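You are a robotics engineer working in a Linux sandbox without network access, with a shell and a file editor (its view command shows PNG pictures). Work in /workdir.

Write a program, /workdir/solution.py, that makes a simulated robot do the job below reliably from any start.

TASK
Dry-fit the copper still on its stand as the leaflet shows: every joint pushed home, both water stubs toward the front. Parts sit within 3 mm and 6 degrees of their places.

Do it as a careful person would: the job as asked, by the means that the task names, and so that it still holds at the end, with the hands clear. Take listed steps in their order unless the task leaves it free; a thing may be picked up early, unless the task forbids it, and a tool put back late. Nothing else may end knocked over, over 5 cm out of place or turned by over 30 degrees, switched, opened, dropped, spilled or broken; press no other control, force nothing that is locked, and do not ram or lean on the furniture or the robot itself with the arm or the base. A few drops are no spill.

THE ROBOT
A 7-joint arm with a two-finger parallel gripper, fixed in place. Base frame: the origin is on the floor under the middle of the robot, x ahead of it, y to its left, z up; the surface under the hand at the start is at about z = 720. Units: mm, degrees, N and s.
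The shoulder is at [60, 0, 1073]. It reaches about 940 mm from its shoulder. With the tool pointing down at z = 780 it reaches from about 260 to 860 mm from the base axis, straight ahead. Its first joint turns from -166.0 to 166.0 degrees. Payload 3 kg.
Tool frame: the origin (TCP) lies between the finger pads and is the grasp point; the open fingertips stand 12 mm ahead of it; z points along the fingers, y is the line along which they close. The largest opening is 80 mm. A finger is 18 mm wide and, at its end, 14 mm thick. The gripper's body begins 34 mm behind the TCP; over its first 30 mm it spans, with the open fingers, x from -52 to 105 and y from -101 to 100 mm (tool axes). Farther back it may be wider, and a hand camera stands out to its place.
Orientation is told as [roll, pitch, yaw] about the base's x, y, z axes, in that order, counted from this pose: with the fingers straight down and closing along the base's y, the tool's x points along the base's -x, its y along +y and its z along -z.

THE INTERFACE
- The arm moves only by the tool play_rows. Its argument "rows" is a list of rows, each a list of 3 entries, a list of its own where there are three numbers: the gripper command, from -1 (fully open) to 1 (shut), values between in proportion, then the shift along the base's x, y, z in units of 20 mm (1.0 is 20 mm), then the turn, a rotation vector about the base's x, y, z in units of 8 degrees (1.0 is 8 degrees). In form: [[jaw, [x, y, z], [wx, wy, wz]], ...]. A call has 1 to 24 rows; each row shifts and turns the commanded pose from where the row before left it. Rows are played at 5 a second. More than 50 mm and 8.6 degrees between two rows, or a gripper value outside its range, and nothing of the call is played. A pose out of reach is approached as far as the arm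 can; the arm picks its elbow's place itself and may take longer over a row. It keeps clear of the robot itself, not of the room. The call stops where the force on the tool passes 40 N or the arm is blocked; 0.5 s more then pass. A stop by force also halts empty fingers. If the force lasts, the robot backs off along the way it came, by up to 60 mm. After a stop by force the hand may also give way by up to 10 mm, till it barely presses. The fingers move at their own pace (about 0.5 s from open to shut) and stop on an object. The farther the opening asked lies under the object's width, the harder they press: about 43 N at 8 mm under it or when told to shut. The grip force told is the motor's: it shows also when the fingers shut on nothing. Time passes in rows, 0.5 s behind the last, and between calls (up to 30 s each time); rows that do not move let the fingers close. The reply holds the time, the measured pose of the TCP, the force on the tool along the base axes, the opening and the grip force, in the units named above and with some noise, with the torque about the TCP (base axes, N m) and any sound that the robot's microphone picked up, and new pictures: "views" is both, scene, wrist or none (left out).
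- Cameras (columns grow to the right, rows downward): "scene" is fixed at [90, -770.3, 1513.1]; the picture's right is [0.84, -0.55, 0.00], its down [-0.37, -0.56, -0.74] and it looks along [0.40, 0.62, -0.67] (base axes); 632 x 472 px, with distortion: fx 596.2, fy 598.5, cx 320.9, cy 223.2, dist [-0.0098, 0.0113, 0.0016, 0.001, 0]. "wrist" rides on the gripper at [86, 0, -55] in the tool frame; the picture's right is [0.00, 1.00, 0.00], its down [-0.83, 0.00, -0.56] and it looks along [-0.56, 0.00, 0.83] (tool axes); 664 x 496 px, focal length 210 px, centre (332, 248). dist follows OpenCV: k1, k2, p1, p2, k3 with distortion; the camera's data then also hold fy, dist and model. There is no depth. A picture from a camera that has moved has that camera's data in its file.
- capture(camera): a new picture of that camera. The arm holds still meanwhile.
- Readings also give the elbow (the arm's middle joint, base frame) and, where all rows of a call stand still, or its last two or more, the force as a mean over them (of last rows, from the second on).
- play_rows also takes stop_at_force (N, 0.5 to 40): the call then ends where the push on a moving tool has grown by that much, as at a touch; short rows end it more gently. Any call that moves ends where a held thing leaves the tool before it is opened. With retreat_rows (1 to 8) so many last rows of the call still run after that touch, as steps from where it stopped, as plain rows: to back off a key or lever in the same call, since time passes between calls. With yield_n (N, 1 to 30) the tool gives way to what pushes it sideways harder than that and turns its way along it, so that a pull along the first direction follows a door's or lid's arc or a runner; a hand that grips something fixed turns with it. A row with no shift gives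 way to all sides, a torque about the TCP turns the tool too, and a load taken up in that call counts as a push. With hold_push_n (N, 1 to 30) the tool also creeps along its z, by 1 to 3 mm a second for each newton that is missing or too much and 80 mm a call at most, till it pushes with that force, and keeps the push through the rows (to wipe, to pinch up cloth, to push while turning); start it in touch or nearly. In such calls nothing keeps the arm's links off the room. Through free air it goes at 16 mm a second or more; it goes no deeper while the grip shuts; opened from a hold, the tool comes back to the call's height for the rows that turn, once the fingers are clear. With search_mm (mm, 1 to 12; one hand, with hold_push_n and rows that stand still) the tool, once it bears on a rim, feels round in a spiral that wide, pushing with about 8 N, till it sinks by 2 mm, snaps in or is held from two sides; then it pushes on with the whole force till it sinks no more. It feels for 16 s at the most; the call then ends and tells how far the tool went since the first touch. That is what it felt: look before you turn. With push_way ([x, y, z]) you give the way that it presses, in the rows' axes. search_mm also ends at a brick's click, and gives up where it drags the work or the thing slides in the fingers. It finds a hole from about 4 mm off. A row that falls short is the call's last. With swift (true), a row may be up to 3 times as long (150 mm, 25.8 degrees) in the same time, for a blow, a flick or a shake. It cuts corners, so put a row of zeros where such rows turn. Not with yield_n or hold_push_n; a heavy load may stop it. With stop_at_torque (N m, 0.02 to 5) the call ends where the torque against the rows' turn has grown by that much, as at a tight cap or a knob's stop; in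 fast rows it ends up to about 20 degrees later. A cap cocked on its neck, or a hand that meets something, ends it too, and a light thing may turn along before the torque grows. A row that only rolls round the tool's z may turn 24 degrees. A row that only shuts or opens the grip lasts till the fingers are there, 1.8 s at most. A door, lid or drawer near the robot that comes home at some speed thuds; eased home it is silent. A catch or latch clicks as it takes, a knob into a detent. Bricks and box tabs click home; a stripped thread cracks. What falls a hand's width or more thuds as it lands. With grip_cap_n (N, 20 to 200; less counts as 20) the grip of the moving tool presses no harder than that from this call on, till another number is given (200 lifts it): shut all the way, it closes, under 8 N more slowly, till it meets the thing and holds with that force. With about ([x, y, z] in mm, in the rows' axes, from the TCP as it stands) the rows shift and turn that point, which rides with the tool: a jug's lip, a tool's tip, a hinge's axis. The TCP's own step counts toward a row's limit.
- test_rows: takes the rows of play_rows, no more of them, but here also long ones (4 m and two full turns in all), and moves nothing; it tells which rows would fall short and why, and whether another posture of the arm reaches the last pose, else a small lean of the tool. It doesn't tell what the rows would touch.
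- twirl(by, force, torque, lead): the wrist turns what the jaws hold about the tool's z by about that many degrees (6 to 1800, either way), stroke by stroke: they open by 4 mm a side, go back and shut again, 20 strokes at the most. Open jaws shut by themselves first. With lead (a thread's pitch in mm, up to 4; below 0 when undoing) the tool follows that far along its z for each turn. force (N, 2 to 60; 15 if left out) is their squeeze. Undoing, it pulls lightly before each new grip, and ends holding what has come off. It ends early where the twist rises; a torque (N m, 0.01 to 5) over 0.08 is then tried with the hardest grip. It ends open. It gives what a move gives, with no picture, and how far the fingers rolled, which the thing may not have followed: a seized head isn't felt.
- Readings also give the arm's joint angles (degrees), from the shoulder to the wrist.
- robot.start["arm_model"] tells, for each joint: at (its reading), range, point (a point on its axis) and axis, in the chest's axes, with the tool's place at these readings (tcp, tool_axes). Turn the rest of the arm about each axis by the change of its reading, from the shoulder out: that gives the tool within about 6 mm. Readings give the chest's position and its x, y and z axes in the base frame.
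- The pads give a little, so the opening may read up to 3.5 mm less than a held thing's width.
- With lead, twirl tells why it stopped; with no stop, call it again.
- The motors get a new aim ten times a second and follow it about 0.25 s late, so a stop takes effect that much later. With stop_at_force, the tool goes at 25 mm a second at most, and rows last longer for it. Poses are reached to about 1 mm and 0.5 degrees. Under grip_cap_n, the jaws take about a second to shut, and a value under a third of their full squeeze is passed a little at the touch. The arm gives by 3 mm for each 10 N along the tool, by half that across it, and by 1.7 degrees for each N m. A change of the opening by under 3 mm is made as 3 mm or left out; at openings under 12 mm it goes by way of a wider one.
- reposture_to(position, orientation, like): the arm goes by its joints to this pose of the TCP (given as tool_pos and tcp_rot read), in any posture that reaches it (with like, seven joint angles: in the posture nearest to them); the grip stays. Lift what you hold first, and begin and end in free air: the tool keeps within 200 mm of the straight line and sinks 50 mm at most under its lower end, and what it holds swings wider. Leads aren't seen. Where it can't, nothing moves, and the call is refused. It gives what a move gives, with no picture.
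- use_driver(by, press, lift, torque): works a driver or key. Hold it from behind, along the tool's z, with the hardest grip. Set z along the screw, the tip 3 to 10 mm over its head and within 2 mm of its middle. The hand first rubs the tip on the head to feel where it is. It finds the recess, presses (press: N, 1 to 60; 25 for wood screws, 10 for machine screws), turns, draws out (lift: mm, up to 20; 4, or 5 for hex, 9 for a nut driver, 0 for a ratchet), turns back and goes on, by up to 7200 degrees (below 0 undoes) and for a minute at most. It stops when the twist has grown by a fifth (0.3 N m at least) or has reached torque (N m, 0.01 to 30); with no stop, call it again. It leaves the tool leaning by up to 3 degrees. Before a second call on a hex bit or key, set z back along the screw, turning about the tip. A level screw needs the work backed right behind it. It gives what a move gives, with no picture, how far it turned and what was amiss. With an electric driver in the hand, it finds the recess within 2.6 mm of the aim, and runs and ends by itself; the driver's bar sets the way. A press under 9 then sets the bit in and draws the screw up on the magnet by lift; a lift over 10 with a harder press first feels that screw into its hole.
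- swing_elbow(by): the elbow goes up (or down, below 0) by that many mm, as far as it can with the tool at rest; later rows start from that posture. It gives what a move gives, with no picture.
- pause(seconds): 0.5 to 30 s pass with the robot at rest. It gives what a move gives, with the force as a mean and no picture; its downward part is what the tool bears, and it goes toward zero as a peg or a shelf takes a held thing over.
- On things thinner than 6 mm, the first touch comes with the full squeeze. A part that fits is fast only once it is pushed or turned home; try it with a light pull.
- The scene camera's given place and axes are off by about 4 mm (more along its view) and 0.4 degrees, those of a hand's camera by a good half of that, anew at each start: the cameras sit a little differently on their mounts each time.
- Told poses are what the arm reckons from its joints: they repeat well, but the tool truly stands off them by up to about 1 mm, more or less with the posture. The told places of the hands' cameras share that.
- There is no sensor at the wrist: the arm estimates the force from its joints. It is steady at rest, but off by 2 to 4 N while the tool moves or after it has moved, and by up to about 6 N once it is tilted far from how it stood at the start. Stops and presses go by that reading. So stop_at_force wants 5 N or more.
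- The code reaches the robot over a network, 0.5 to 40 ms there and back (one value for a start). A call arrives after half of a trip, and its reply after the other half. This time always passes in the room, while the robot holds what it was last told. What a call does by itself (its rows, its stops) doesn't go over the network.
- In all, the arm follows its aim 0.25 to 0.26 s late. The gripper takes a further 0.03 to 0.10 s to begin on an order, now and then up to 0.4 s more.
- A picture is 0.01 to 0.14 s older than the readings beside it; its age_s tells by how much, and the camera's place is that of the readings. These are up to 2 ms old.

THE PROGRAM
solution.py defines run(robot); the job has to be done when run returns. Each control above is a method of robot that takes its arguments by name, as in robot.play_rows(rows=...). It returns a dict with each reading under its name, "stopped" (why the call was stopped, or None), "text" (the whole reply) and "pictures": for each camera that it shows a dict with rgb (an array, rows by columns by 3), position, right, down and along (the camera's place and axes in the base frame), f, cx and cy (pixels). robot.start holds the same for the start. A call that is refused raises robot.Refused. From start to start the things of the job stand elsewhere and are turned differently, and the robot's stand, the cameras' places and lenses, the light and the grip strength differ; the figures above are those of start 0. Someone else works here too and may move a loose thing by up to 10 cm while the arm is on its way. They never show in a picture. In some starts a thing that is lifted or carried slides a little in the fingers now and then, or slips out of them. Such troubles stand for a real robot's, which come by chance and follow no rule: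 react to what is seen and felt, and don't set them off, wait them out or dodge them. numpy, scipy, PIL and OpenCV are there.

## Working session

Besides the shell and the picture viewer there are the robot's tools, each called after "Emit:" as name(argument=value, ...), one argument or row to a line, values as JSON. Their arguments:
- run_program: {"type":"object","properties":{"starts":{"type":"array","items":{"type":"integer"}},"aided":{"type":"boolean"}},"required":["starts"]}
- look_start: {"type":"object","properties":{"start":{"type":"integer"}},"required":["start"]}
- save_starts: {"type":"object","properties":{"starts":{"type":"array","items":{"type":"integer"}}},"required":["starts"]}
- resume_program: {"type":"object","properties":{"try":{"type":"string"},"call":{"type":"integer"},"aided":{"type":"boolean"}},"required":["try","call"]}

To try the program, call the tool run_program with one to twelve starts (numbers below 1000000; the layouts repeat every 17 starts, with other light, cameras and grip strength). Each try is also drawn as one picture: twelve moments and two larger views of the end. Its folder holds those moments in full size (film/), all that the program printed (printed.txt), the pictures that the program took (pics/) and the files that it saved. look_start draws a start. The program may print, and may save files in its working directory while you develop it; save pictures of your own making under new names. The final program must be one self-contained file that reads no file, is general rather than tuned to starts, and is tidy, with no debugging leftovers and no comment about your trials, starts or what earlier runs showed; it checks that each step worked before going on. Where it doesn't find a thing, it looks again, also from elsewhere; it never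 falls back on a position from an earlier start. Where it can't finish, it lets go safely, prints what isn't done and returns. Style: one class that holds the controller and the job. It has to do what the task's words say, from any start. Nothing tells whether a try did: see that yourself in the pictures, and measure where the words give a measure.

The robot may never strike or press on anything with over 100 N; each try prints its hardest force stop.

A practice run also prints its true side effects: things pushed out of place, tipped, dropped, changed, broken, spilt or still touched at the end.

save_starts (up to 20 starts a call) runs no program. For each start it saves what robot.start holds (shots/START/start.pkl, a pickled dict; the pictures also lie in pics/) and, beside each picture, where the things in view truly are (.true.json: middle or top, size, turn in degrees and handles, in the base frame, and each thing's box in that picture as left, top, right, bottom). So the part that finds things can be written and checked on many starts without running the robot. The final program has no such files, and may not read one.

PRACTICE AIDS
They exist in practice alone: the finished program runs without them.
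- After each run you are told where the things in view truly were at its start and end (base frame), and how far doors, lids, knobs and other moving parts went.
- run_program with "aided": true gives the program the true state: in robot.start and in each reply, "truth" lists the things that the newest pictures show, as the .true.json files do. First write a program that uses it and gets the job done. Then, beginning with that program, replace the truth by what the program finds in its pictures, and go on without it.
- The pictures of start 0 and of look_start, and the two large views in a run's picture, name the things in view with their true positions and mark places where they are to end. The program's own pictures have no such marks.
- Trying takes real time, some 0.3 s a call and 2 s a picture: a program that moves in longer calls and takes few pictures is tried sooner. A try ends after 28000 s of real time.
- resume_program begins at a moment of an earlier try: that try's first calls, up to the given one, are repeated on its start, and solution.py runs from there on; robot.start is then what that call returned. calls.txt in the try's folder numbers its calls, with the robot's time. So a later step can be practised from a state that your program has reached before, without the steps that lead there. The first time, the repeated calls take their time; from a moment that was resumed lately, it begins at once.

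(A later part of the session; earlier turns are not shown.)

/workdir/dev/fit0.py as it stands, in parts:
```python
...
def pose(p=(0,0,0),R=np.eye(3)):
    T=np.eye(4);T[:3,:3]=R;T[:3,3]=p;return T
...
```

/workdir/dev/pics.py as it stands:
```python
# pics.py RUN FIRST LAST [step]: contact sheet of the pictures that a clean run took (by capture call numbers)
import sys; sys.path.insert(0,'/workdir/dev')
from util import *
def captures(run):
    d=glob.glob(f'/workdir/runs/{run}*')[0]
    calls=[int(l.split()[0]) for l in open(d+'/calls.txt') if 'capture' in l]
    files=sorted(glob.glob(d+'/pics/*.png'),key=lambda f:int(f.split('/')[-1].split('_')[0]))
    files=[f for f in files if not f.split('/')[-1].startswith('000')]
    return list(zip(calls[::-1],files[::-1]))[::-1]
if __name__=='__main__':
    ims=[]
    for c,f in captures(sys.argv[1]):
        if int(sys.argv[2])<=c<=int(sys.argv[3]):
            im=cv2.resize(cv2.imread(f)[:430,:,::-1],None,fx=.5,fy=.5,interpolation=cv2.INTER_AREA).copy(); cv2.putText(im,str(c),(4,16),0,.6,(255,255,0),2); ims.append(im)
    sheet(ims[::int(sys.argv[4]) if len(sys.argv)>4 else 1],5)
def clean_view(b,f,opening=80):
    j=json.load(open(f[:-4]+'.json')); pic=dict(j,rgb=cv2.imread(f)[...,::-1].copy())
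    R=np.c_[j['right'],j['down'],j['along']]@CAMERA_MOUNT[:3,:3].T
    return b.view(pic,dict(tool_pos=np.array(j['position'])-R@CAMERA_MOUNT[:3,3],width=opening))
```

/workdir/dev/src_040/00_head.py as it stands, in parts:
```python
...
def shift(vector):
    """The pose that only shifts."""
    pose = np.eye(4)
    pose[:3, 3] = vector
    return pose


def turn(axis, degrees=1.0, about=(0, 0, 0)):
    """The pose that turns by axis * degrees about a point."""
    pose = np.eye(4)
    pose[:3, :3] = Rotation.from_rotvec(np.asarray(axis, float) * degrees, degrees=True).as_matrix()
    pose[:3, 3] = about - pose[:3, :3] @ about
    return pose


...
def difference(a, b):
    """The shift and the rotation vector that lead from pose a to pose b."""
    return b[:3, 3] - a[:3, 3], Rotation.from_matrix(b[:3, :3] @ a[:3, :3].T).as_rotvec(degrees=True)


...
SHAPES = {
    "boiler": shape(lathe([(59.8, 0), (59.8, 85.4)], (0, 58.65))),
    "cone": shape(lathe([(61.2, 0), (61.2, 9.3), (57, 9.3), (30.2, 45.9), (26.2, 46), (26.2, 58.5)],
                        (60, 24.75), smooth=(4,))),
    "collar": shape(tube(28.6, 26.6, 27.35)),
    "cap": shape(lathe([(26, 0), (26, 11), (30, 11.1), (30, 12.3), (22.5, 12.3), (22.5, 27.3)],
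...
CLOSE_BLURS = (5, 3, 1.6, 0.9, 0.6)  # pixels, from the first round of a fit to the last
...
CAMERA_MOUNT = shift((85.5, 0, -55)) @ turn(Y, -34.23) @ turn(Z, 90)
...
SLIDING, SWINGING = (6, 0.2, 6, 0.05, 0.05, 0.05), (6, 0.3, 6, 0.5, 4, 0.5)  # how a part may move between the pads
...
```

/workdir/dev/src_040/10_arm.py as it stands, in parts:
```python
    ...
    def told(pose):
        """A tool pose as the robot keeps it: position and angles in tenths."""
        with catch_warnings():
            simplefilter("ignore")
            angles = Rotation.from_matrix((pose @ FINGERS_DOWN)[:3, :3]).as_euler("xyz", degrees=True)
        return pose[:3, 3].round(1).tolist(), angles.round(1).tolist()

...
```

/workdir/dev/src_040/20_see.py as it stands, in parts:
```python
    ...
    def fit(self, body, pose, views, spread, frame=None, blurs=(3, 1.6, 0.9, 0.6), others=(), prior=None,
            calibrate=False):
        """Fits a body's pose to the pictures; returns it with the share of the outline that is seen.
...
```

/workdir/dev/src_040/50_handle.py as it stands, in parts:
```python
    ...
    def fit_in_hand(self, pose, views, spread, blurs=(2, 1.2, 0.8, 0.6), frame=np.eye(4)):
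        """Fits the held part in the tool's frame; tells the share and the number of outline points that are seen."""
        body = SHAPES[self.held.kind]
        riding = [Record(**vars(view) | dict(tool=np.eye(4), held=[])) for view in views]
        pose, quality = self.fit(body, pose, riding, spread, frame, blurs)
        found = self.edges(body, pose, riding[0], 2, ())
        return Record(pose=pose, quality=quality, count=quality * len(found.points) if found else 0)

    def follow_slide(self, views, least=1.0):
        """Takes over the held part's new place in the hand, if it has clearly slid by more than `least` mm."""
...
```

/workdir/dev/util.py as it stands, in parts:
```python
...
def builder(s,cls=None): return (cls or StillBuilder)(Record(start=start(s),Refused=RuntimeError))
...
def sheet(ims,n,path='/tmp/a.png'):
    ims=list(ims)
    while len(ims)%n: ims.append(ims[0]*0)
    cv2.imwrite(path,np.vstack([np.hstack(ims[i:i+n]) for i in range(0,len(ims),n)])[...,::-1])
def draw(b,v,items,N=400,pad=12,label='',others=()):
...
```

```bash
cd /workdir; awk '$2>700 && $2<960' runs/040_start220/calls.txt | awk '{printf "%s:%s:%s ", $1,$2,substr($4,1,1)}'; echo; echo; awk '$2>780 && $2<1300' runs/040_start226/calls.txt | awk '{printf "%s:%s:%s ", $1,$2,substr($4,1,1)}'
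```

```text
564:700.5:p 565:701.4:p 566:702.4:p 567:703.3:p 568:703.4:c 569:703.4:c 570:705.0:p 571:706.7:p 572:709.1:p 573:710.8:p 574:710.9:c 575:710.9:c 576:713.1:p 577:713.1:c 578:713.2:c 579:714.5:p 580:716.3:p 581:717.3:p 582:718.2:p 583:719.1:p 584:723.1:p 585:724.0:p 586:725.6:p 587:726.9:p 588:728.5:p 589:730.0:p 590:730.0:c 591:730.1:c 592:732.0:p 593:732.1:c 594:732.1:c 595:733.3:p 596:742.7:p 597:745.8:p 598:747.2:p 599:748.7:p 600:748.8:c 601:748.8:c 602:750.8:p 603:750.8:c 604:750.9:c 605:752.0:p 606:753.4:p 607:755.4:p 608:756.3:p 609:757.8:p 610:757.8:c 611:757.8:c 612:759.8:p 613:763.0:p 614:764.9:p 615:766.7:p 616:766.7:c 617:766.7:c 618:768.9:p 619:769.0:c 620:769.0:c 621:770.4:p 622:771.7:p 623:774.0:p 624:779.4:p 625:782.1:p 626:783.0:p 627:784.0:p 628:784.9:p 629:785.9:p 630:788.2:p 631:789.5:p 632:791.6:p 633:792.5:p 634:794.1:p 635:795.6:p 636:795.6:c 637:795.7:c 638:797.7:p 639:797.7:c 640:797.7:c 641:798.9:p 642:812.9:p 643:814.1:r 644:815.7:p 645:817.2:p 646:817.3:c 647:817.3:c 648:819.3:p 649:819.3:c 650:819.4:c 651:820.5:p 652:822.1:p 653:824.1:p 654:825.0:p 655:826.0:p 656:826.0:c 657:826.0:c 658:827.6:p 659:831.1:p 660:833.0:p 661:834.2:p 662:835.9:p 663:836.0:c 664:836.0:c 665:838.2:p 666:838.2:c 667:838.2:c 668:839.6:p 669:840.9:p 670:841.8:p 671:842.7:p 672:845.0:p 673:848.6:p 674:849.5:p 675:850.5:p 676:851.4:p 677:852.3:p 678:854.7:p 679:856.0:p 680:858.1:p 681:859.0:p 682:860.6:p 683:862.2:p 684:862.2:c 685:862.3:c 686:864.2:p 687:864.3:c 688:864.3:c 689:865.5:p 690:878.7:p 691:880.7:p 692:882.0:r 693:883.8:p 694:885.0:p 695:886.5:p 696:886.5:c 697:886.6:c 698:888.5:p 699:888.6:c 700:888.6:c 701:889.8:p 702:891.1:p 703:893.1:p 704:894.0:p 705:894.9:p 706:895.9:p 707:896.8:p 708:896.8:c 709:896.9:c 710:898.5:p 711:900.3:p 712:901.3:p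 713:902.8:p 714:904.4:p 715:906.0:p 716:906.7:p 717:906.8:c 718:906.8:c 719:908.7:r 720:909.4:p 721:909.5:c 722:909.5:c 723:911.5:p 724:912.3:p 725:912.3:c 726:912.3:c 727:914.4:p 728:915.1:p 729:915.1:c 730:915.1:c 731:917.1:r 732:917.8:p 733:917.9:c 734:917.9:c 735:919.5:p 736:920.3:p 737:920.3:c 738:920.3:c 739:922.4:p 740:923.1:p 741:923.1:c 742:923.1:c 743:925.4:p 744:926.1:p 745:926.1:c 746:926.2:c 747:928.4:p 748:929.1:p 749:929.2:c 750:929.2:c 751:935.7:p 752:936.4:p 753:936.5:c 754:936.5:c 755:939.0:p 756:939.7:p 757:939.7:c 758:939.8:c 759:941.2:p 760:942.0:p 761:942.0:c 762:942.0:c 763:943.8:p 764:947.0:p 765:948.4:p 766:949.1:p 767:949.1:c 768:949.2:c 769:951.6:p 770:952.4:p 771:952.4:c 772:952.4:c 773:954.9:p 774:955.6:p 775:955.6:c 776:955.7:c 

549:781.5:p 550:782.6:p 551:784.1:p 552:784.1:c 553:786.0:p 554:786.0:c 555:787.2:p 556:788.6:p 557:789.5:p 558:790.4:p 559:792.3:p 560:793.2:p 561:794.1:p 562:795.0:p 563:795.9:p 564:796.8:p 565:796.8:c 566:798.5:p 567:799.8:p 568:801.5:r 569:802.7:p 570:804.5:p 571:804.5:c 572:806.6:p 573:806.6:c 574:808.0:p 575:810.1:p 576:814.0:p 577:814.9:p 578:816.2:p 579:817.1:p 580:818.6:p 581:820.1:p 582:820.1:c 583:822.1:p 584:822.1:c 585:823.2:p 586:834.0:p 587:836.8:p 588:837.9:p 589:839.4:p 590:839.4:c 591:841.4:p 592:841.4:c 593:842.5:p 594:843.8:p 595:844.7:p 596:845.6:p 597:847.5:p 598:848.4:p 599:849.3:p 600:850.2:p 601:851.1:p 602:852.5:p 603:852.6:c 604:854.5:p 605:857.4:p 606:859.8:p 607:861.3:p 608:861.3:c 609:863.2:p 610:863.2:c 611:864.4:p 612:866.1:p 613:867.0:p 614:869.3:p 615:873.2:p 616:878.6:p 617:880.9:p 618:881.8:p 619:882.8:p 620:883.7:p 621:884.6:p 622:886.9:p 623:887.6:p 624:888.6:p 625:889.5:p 626:890.4:p 627:891.3:p 628:893.3:p 629:894.0:p 630:894.9:p 631:895.8:p 632:896.7:p 633:897.6:p 634:899.9:p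 635:900.6:p 636:901.5:p 637:902.4:p 638:903.3:p 639:904.2:p 640:906.4:p 641:907.1:p 642:908.0:p 643:908.9:p 644:909.8:p 645:910.7:p 646:912.5:p 647:913.2:p 648:914.1:p 649:915.0:p 650:915.9:p 651:916.8:p 652:918.5:p 653:919.2:p 654:920.1:p 655:921.0:p 656:921.9:p 657:922.8:p 658:925.1:p 659:925.8:p 660:926.7:p 661:927.6:p 662:928.7:p 663:930.6:p 664:931.3:p 665:932.2:p 666:933.1:p 667:934.0:p 668:934.9:p 669:936.6:p 670:937.3:p 671:938.2:p 672:939.1:p 673:940.0:p 674:940.9:p 675:943.2:p 676:944.5:p 677:948.2:p 678:950.0:p 679:951.5:p 680:953.0:p 681:953.1:c 682:955.0:p 683:955.0:c 684:956.1:p 685:960.6:p 686:962.1:r 687:963.6:p 688:963.6:c 689:965.5:p 690:965.5:c 691:966.7:p 692:968.0:p 693:970.2:p 694:971.1:p 695:972.0:p 696:972.9:p 697:974.4:p 698:975.9:p 699:977.6:p 700:980.6:p 701:982.2:r 702:982.9:p 703:982.9:c 704:984.7:r 705:985.6:p 706:986.3:p 707:986.3:c 708:987.7:p 709:990.2:p 710:991.5:r 711:992.2:p 712:992.2:c 713:995.2:p 714:996.3:r 715:997.0:p 716:997.0:c 717:999.0:p 718:999.8:p 719:999.8:c 720:1001.8:p 721:1002.5:p 722:1002.5:c 723:1004.5:p 724:1005.2:p 725:1005.2:c 726:1007.1:r 727:1007.8:p 728:1007.8:c 729:1009.4:p 730:1010.1:p 731:1010.1:c 732:1012.4:p 733:1013.1:p 734:1013.1:c 735:1015.3:p 736:1016.0:p 737:1016.0:c 738:1018.2:p 739:1018.9:p 740:1018.9:c 741:1038.9:p 742:1040.6:p 743:1040.6:c 744:1042.5:p 745:1042.5:c 746:1043.7:p 747:1045.1:p 748:1047.0:p 749:1047.9:p 750:1048.8:p 751:1049.7:p 752:1050.6:p 753:1052.0:p 754:1052.0:c 755:1054.0:p 756:1057.6:p 757:1063.0:p 758:1064.7:p 759:1066.2:p 760:1066.2:c 761:1068.2:p 762:1068.2:c 763:1069.3:p 764:1070.7:p 765:1071.6:p 766:1072.5:p 767:1073.4:p 768:1075.7:p 769:1081.0:p 770:1083.7:p 771:1084.6:p 772:1085.5:p 773:1086.4:p 774:1088.7:p 775:1090.0:p 776:1092.2:p 777:1093.2:p 778:1094.7:p 779:1096.2:p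 780:1096.2:c 781:1098.2:p 782:1098.2:c 783:1099.3:p 784:1112.4:p 785:1114.1:p 786:1115.6:p 787:1115.6:c 788:1117.6:p 789:1117.6:c 790:1118.7:p 791:1120.1:p 792:1122.2:p 793:1123.1:p 794:1124.0:p 795:1124.0:c 796:1125.6:p 797:1129.1:p 798:1132.3:p 799:1133.5:r 800:1135.3:p 801:1135.3:c 802:1137.7:p 803:1137.7:c 804:1139.0:p 805:1140.5:p 806:1141.4:p 807:1142.3:p 808:1143.2:p 809:1145.5:p 810:1149.0:p 811:1149.9:p 812:1150.8:p 813:1151.8:p 814:1152.7:p 815:1155.0:p 816:1156.3:p 817:1158.3:p 818:1162.4:p 819:1163.3:p 820:1164.8:p 821:1166.4:p 822:1166.4:c 823:1168.3:p 824:1168.3:c 825:1169.5:p 826:1187.1:p 827:1188.6:p 828:1188.6:c 829:1190.6:p 830:1190.6:c 831:1191.7:p 832:1193.1:p 833:1194.0:p 834:1194.9:p 835:1195.8:p 836:1198.0:p 837:1198.8:p 838:1199.8:p 839:1199.8:c 840:1201.4:p 841:1203.2:r 842:1205.0:p 843:1206.0:r 844:1207.7:p 845:1207.7:c 846:1210.1:p 847:1210.1:c 848:1211.4:p 849:1213.1:p 850:1218.2:p 851:1220.8:p 852:1223.5:p 853:1224.4:p 854:1227.5:p 855:1229.2:p 856:1230.1:p 857:1231.6:p 858:1233.1:p 859:1233.1:c 860:1235.1:p 861:1235.1:c 862:1236.2:p 863:1238.6:p 864:1243.2:p 865:1244.1:p 866:1244.8:p 867:1244.8:c 868:1247.5:p 869:1248.2:p 870:1248.2:c 871:1250.9:p 872:1251.6:p 873:1251.6:c 874:1252.9:p 875:1254.5:p 876:1256.0:p 877:1260.1:p 878:1260.8:p 879:1260.8:c 880:1263.5:p 881:1264.3:p 882:1264.3:c 883:1266.7:p 884:1267.8:p 885:1268.5:p 886:1268.5:c 887:1271.4:r 888:1272.9:p 889:1273.6:p 890:1273.6:c 891:1276.4:p 892:1277.1:p 893:1277.1:c 894:1279.1:p 895:1279.8:p 896:1279.8:c 897:1281.8:p 898:1282.5:p 899:1282.5:c 900:1284.4:r 901:1285.1:p 902:1285.1:c 903:1287.5:p 904:1288.3:p 905:1288.3:c 906:1290.5:p 907:1291.2:p 908:1291.2:c 909:1293.4:p 910:1294.9:p 911:1294.9:c 912:1297.1:p 913:1297.8:p 914:1297.8:c 
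```

```bash
cd /workdir; python3 dev/pics.py 040_start226 600 900; cp /tmp/a.png /tmp/a226.png; python3 dev/pics.py 040_start220 695 780 2
```

```text
(no output)
```

View /tmp/a226.png

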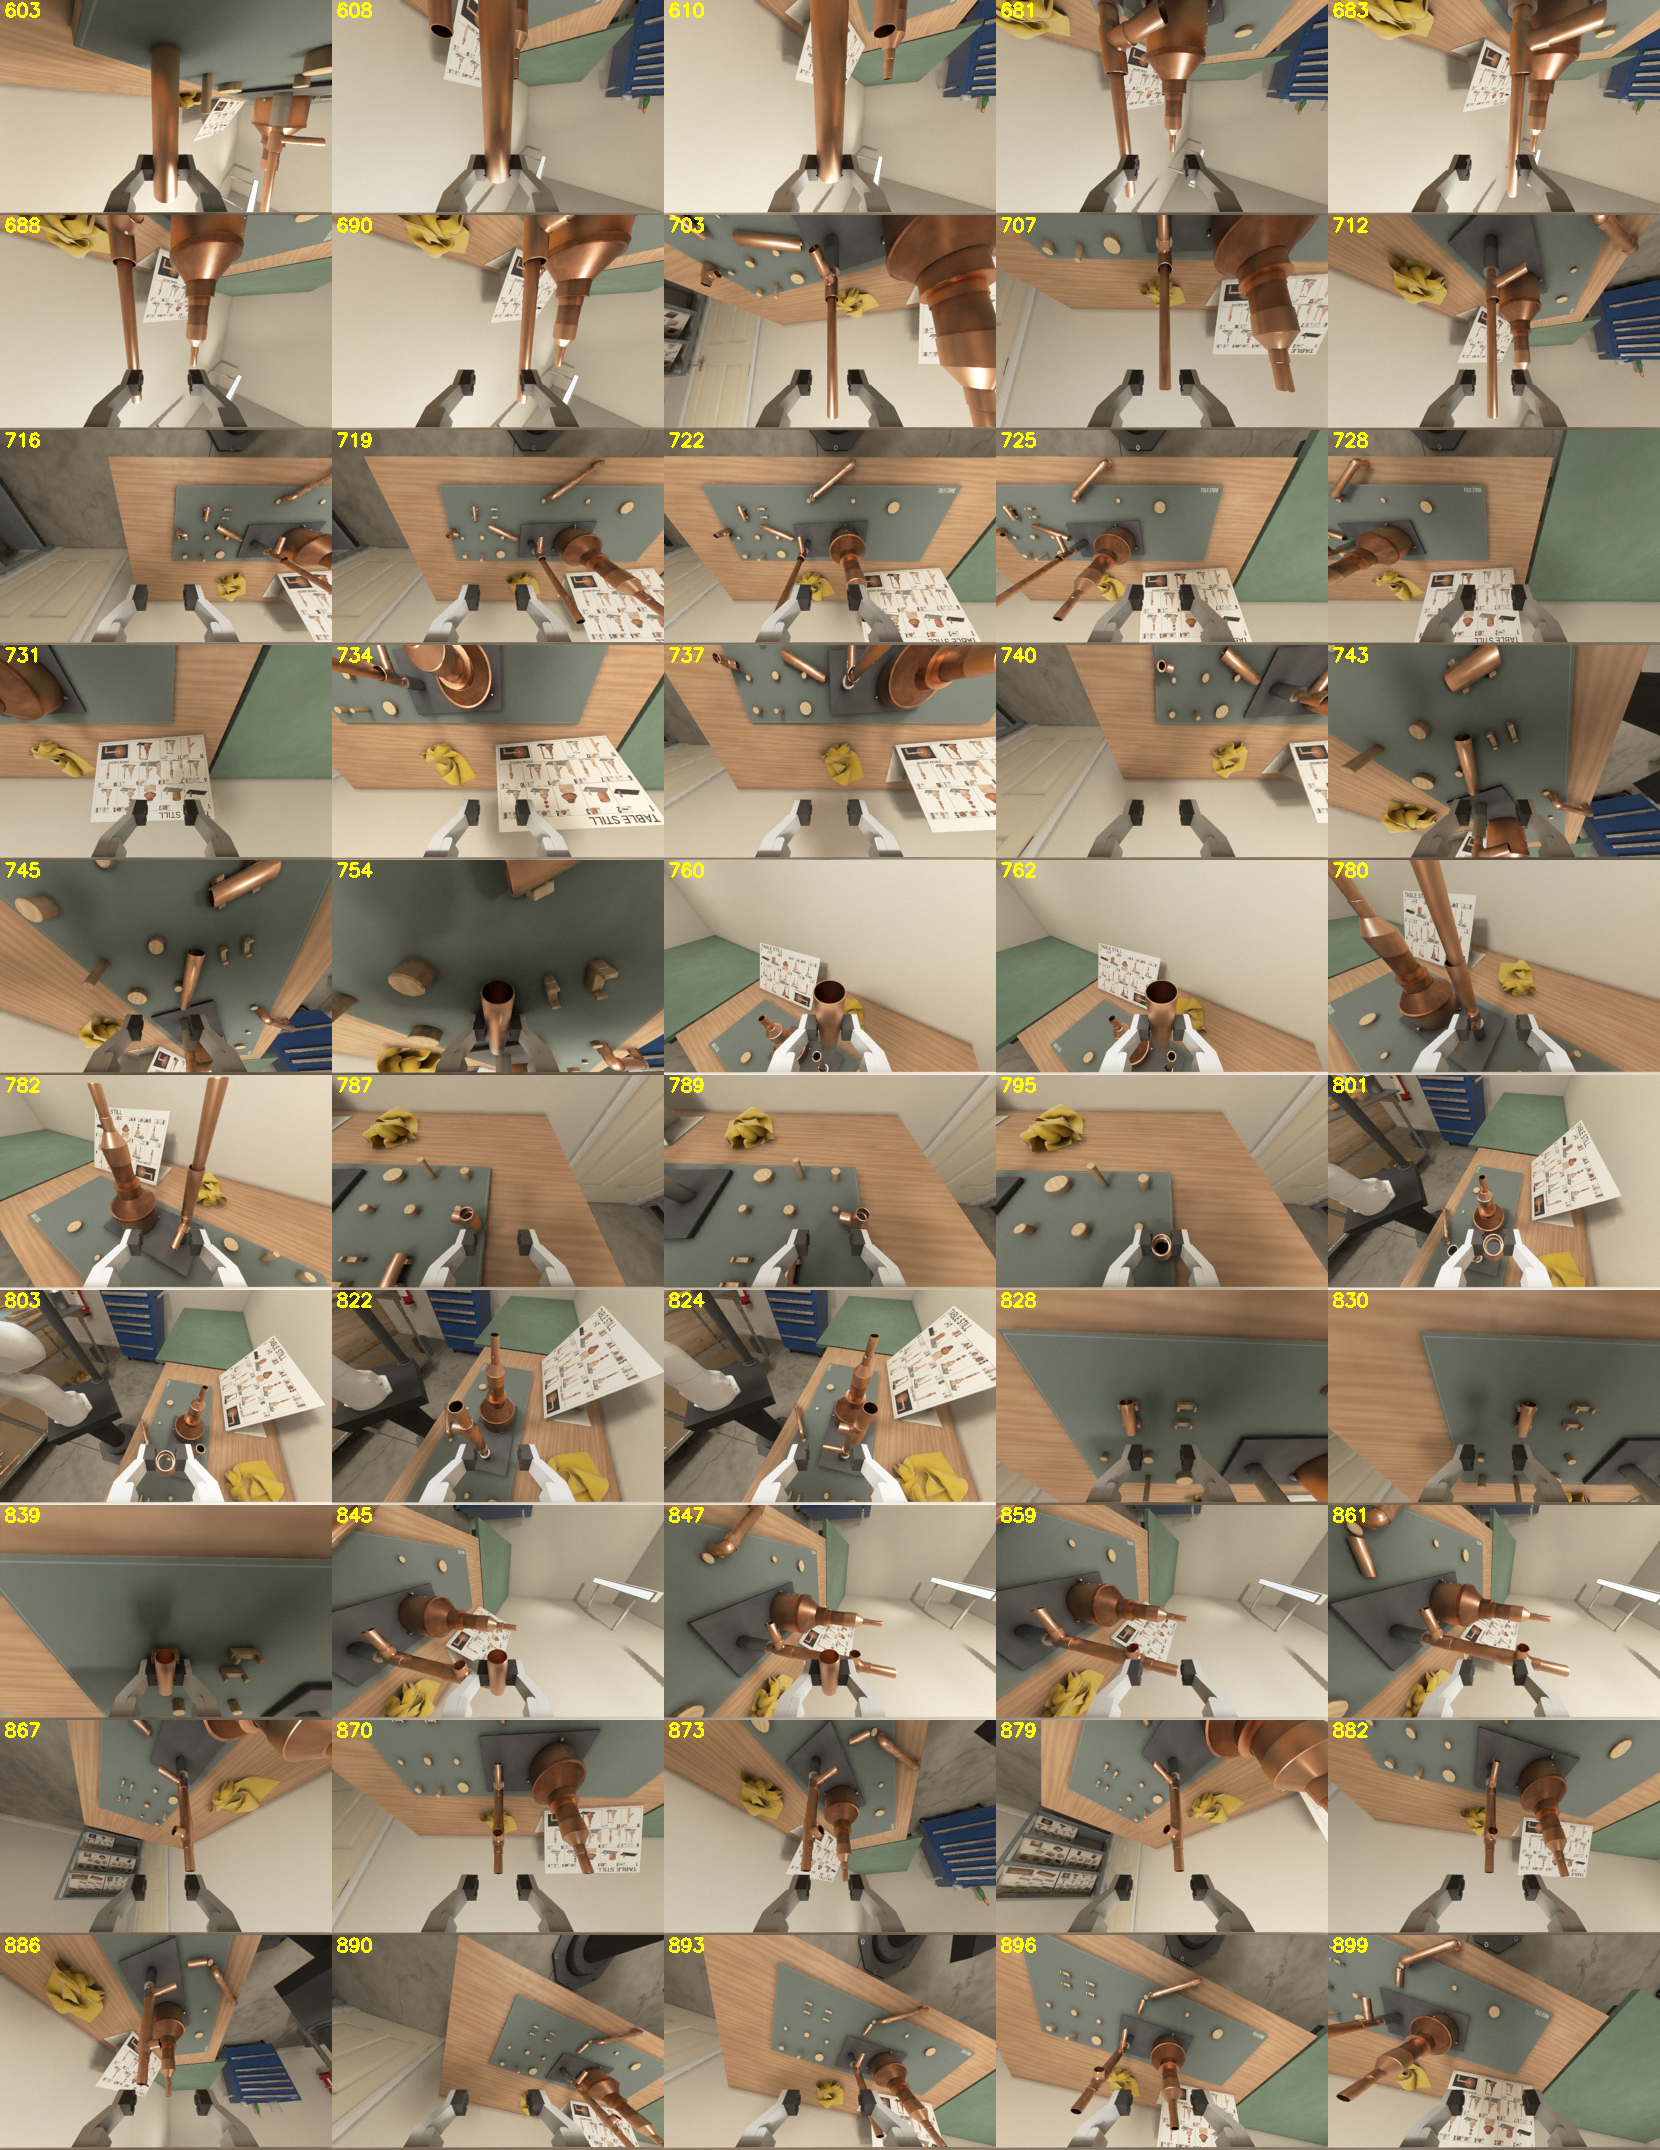

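```bash
cd /workdir; cat > /tmp/p1.py <<'EOF'
import sys; sys.path.insert(0,'/workdir/dev')
from pics import *
C=dict(captures('040_start226'))
sheet([cv2.imread(C[c])[...,::-1] for c in (590,603,608,610,681,683)],2)
b=builder(5)
K=shift((491.3,427.8,732))@turn(Z,-45)
for c in (582,584,590,592,603,608,610,681,683,688):
    v=clean_view(b,C[c]); T=inv(K)@v.tool; print(c,T[:3,3],T[:3,2],T[:3,1])
EOF
python3 /tmp/p1.py; ls runs/040_start226/film
```

```text
582 [105.19 -45.45 176.94] [-0.7   0.18 -0.69] [-0.71  0.    0.71]
584 [162.33 -45.73 120.04] [-0.7   0.18 -0.69] [-0.71  0.    0.71]
590 [373.6   15.38 116.68] [-0.65  0.64 -0.42] [-0.7  -0.71  0.  ]
592 [430.08  72.1  117.01] [-0.65  0.64 -0.42] [-0.7  -0.71  0.  ]
603 [370.89  75.78  97.62] [-0.64  0.64 -0.43] [-0.71 -0.7   0.  ]
608 [ 76.02 -35.17 424.86] [-0.79  0.45 -0.42] [-0.5  -0.87  0.  ]
610 [115.82  34.89 424.35] [-0.79  0.45 -0.42] [-0.5  -0.87  0.  ]
681 [113.04 -58.41 223.57] [-0.84  0.47 -0.28] [-0.49 -0.87 -0.  ]
683 [152.79  10.74 222.89] [-0.84  0.47 -0.28] [-0.49 -0.87 -0.  ]
688 [ 96.13 -54.13 247.42] [-0.67  0.68 -0.3 ] [-0.71 -0.7  -0.01]
00_0s.png
01_71s.png
02_155s.png
03_244s.png
04_375s.png
05_740s.png
06_913s.png
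07_1251s.png
08_1547s.png
09_1904s.png
10_2606s.png
11_2771s.png
```

View /tmp/a.png

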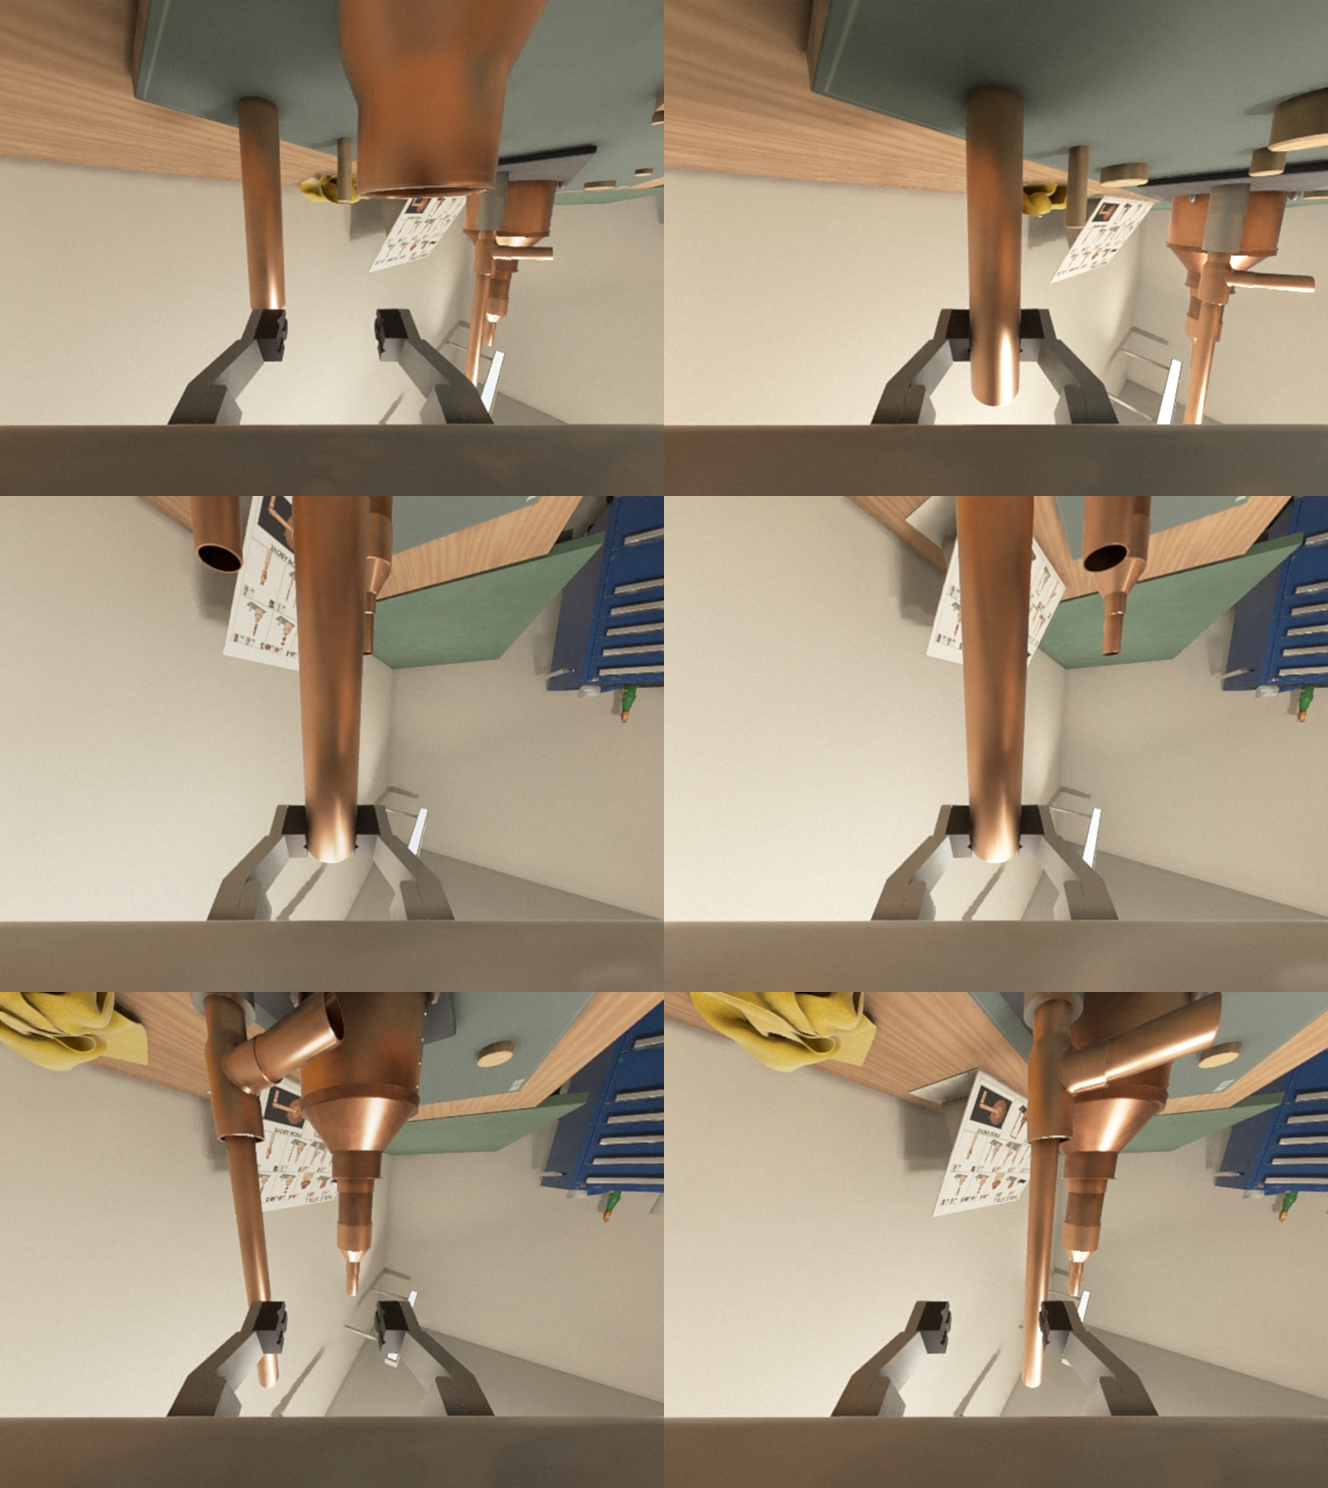

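```bash
cd /workdir; cat > /tmp/p2.py <<'EOF'
import sys; sys.path.insert(0,'/workdir/dev')
from pics import *
C=dict(captures('040_start226'))
b=builder(5); b.say=lambda *a,**k: print('   say',*a)
K=shift((491.3,427.8,732))@turn(Z,-45); b.kit=K
V={c:clean_view(b,C[c],21.5) for c in (590,592,603,608,610)}
# calibrate mount on the jacket standing in three views
J=K@shift((370,75,0))
V[590].opening=V[592].opening=44
J,q=b.fit(SHAPES['jacket'],J,[V[590],V[592],V[603]],(2,2,1,.05,.05,.01),blurs=(8,5,3,1.6,.9,.6,.6),calibrate=True); print(q,difference(CAMERA_MOUNT,b.mount))
part=Record(kind='jacket',in_hand=inv(V[603].tool)@J,width=21.5); b.held=part
part.look=b.fit_in_hand(part.in_hand,[V[603]],(.5,.3,.5,.5,.5,.5)); print('look',part.look.quality,part.look.count, part.look.pose[:3,3])
def setv(v):
    pos,ang=b.told(v.tool); b.reading=dict(b.reading,tool_pos=pos,tcp_rot=ang)
setv(V[608]); look=part.look
b.follow_slide([V[608],V[610]])
ims=[draw(b,Record(**vars(V[608])|dict(tool=np.eye(4),held=[])),[(SHAPES['jacket'],part.look.pose)],label='taken')]
res=[]
for d in range(-45,46,9):
  for blurs in (CLOSE_BLURS[2:],(8,*CLOSE_BLURS)):
    f=b.fit_in_hand(turn(Y,d)@look.pose,[V[608],V[610]],SWINGING,blurs); s=difference(np.eye(4),f.pose@inv(look.pose)); print(d,round(f.quality,2),round(f.count),*s); res.append(f)
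f=max(res,key=lambda f:f.count)
ims.append(draw(b,Record(**vars(V[608])|dict(tool=np.eye(4),held=[])),[(SHAPES['jacket'],f.pose)],label='best'))
sheet(ims,2)
EOF
python3 /tmp/p2.py; grep -h "SLID" runs/02[5-8]*/log.txt | cut -c1-150
```

```text
0.7284822495455151 (array([1.9 , 0.52, 0.29]), array([-0.29,  0.25, -0.2 ]))
look 0.7137348671497035 80.6520399879165 [88.4   0.45 41.66]
   say held jacket 0.7137348671497035 0.17686557580821632
   say SLID 0.5235528675886076 [1.39 0.05 0.85] [-0.02  8.7   0.04]
-45 0.11 12 [-7.39  0.28  2.77] [ -0.64 -42.97   0.47]
-45 0.15 18 [ 2.87  1.2  -1.02] [ -0.76 -37.78   1.13]
-36 0.11 13 [-2.94  0.52  1.32] [ -0.58 -33.66   0.55]
-36 0.12 16 [ 7.44  0.36 -3.85] [ -0.37 -31.09   0.74]
-27 0.13 16 [ 0.81  0.87 -0.26] [ -0.22 -23.84   0.51]
-27 0.34 39 [-10.24   0.33  -0.79] [-0.67 -5.61  1.95]
-18 0.12 14 [ 7.85  0.11 -3.04] [ -0.01 -18.77   0.08]
-18 0.46 48 [-5.83  0.08 -4.26] [0.   6.21 0.02]
-9 0.34 40 [ 0.33  0.47 -3.53] [ 0.37  1.45 -0.79]
-9 0.5 58 [-5.19  0.06 -2.13] [-0.01  7.88  0.04]
0 0.5 57 [-4.93  0.05 -0.95] [-0.02  8.8   0.06]
0 0.5 57 [-0.47  0.07  0.2 ] [-0.    8.6   0.01]
9 0.52 59 [1.39 0.05 0.85] [-0.02  8.7   0.04]
9 0.55 60 [5.44 0.03 2.7 ] [-0.03  9.35  0.07]
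18 0.31 34 [ 2.05 -0.1   6.65] [-0.06 17.47  0.34]
18 0.46 49 [ 6.91 -0.49  9.93] [ 0.06 14.25  0.51]
27 0.12 13 [ 0.22 -0.48  2.58] [ 0.03 28.64  0.16]
27 0.47 48 [ 8.43 -0.35  8.86] [-0.13 15.82  0.7 ]
36 0.12 13 [ 0.32 -0.94  2.  ] [ 0.01 36.58  0.61]
36 0.22 24 [1.39 0.02 7.75] [ 0.   31.5  -0.05]
45 0.21 29 [ 0.31 -0.45  1.08] [ 0.02 46.3   0.24]
45 0.17 26 [ 0.59 -0.99  3.3 ] [ 0.13 44.87  0.59]
[65 99s 190r v18] SLID 0.52 [-0.32 -0.01  7.77] [-0.14  0.29 -0.  ] F [ 1.  1. -2.]
[709 1072s 1750r v147] SLID 0.68 [-0.76 -0.01 -1.79] [ 0.02 -0.02 -0.01] F [ 1. -2.  1.]
[206 275s 423r v42] SLID 0.63 [-0.5   0.12  2.77] [-0.06  0.03 -0.  ] F [ 0. -2. -3.]
[387 495s 675r v80] SLID 0.65 [-0.33  0.11  2.83] [-0.01  0.07  0.  ] F [ 2. -0.  0.]
[751 1106s 1715r v150] SLID 0.63 [-2.88  0.01  3.86] [-0.01 -0.02 -0.01] F [ 2.  1. -1.]
[762 1136s 2145r v148] SLID 0.75 [-0.48  0.07  0.26] [0.54 2.61 0.14] F [ 2. -1. -1.]
[74 106s 216r v18] SLID 0.71 [ 0.55 -0.    5.99] [-0.17  1.33 -0.01] F [-0.  2. -3.]
[71 114s 230r v18] SLID 0.49 [0.24 0.21 4.2 ] [-0.03 -0.2   0.  ] F [-2. -0. -2.]
[506 740s 1232r v105] SLID 0.86 [-3.85 -0.09  1.63] [ 0.  0. -0.] F [-1. -1.  1.]
[712 1100s 1953r v145] SLID 0.43 [ 2.51 -0.04 -0.52] [-0.01 -1.15  0.01] F [ 1. -1.  1.]
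[784 1201s 2280r v158] SLID 0.39 [-4.78 -0.    3.7 ] [0.   0.02 0.  ] F [ 1.  2. -0.]
[78 116s 232r v18] SLID 0.53 [-0.24 -0.01  3.74] [-0.09  0.13 -0.  ] F [ 1. -0. -4.]
[287 381s 621r v56] SLID 0.60 [-0.21  0.05  2.96] [ 0.01  0.01 -0.  ] F [ 1.  1. -1.]
[351 501s 750r v83] SLID 0.67 [ 2.03 -0.08 -0.59] [-0.14 -7.76  0.43] F [ 4.  1. -4.]
[760 1196s 2015r v162] SLID 0.63 [ 2.09 -0.01  0.47] [0.   1.05 0.08] F [ 6.  2. -0.]
[215 301s 512r v49] SLID 0.62 [-0.08  0.09  2.89] [-0.04  0.02  0.  ] F [-0. -1. -2.]
[712 1067s 1916r v147] SLID 0.71 [0.11 0.05 1.57] [ 1.75 -0.2  -0.06] F [-2.  1. -1.]
[75 110s 173r v18] SLID 0.59 [-0.5   0.07  1.87] [-0.09  0.33 -0.  ] F [ 0. -2. -3.]
[161 214s 367r v40] SLID 0.65 [ 0.03 -0.02  1.67] [-0.4   1.12  0.01] F [ 1.  2. -3.]
[889 1264s 2300r v174] SLID 0.62 [ 1.98  0.02 -0.02] [0.01 1.09 0.14] F [ 0.  1. -1.]
[73 110s 198r v18] SLID 0.66 [-0.36  0.12  4.85] [-0.11  0.73 -0.  ] F [-0. -3. -3.]
[595 894s 1446r v126] SLID 0.83 [-0.   -0.36 -0.59] [ 1.99 -1.05  0.3 ] F [ 2. -1.  1.]
[589 808s 1154r v106] SLID 0.59 [-0.49 -0.01  0.96] [-0.   -2.88 -0.05] F [-2.  2.  0.]
[530 806s 1320r v107] SLID 0.60 [ 2.83  0.04 -1.51] [0.02 0.79 0.16] F [-0. -1.  3.]
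[416 582s 865r v90] SLID 0.64 [-13.47   0.1   12.66] [-0.01 -0.04  0.01] F [ 3. -0. -3.]
[575 870s 1328r v122] SLID 0.62 [2.53 0.03 1.24] [0.02 0.45 0.07] F [ 3. -1. -2.]
[985 1517s 2068r v199] SLID 0.51 [-0.81 -0.33  2.88] [-1.96  1.69 -0.42] F [-1. -2. -2.]
[312 432s 687r v63] SLID 0.65 [-0.34 -0.05  1.22] [ 0.01  2.38 -0.17] F [ 2. -3. -3.]
[822 917s 1613r v113] SLID 0.60 [ 3.23  0.   -1.4 ] [-0.   -0.01 -0.  ] F [-1.  0.  0.]
[1604 1686s 2964r v199] SLID 0.51 [-1.71 -0.38  4.75] [ 0.05  0.   -0.08] F [-2. -1. -0.]
[567 720s 1262r v93] SLID 0.61 [ 3.25  0.02 -1.7 ] [-0.    0.76  0.02] F [-0. -1.  0.]
[385 393s 691r v56] SLID 0.66 [-0.33  0.05  2.01] [-0.    0.01 -0.  ] F [-1. -0. -0.]
```

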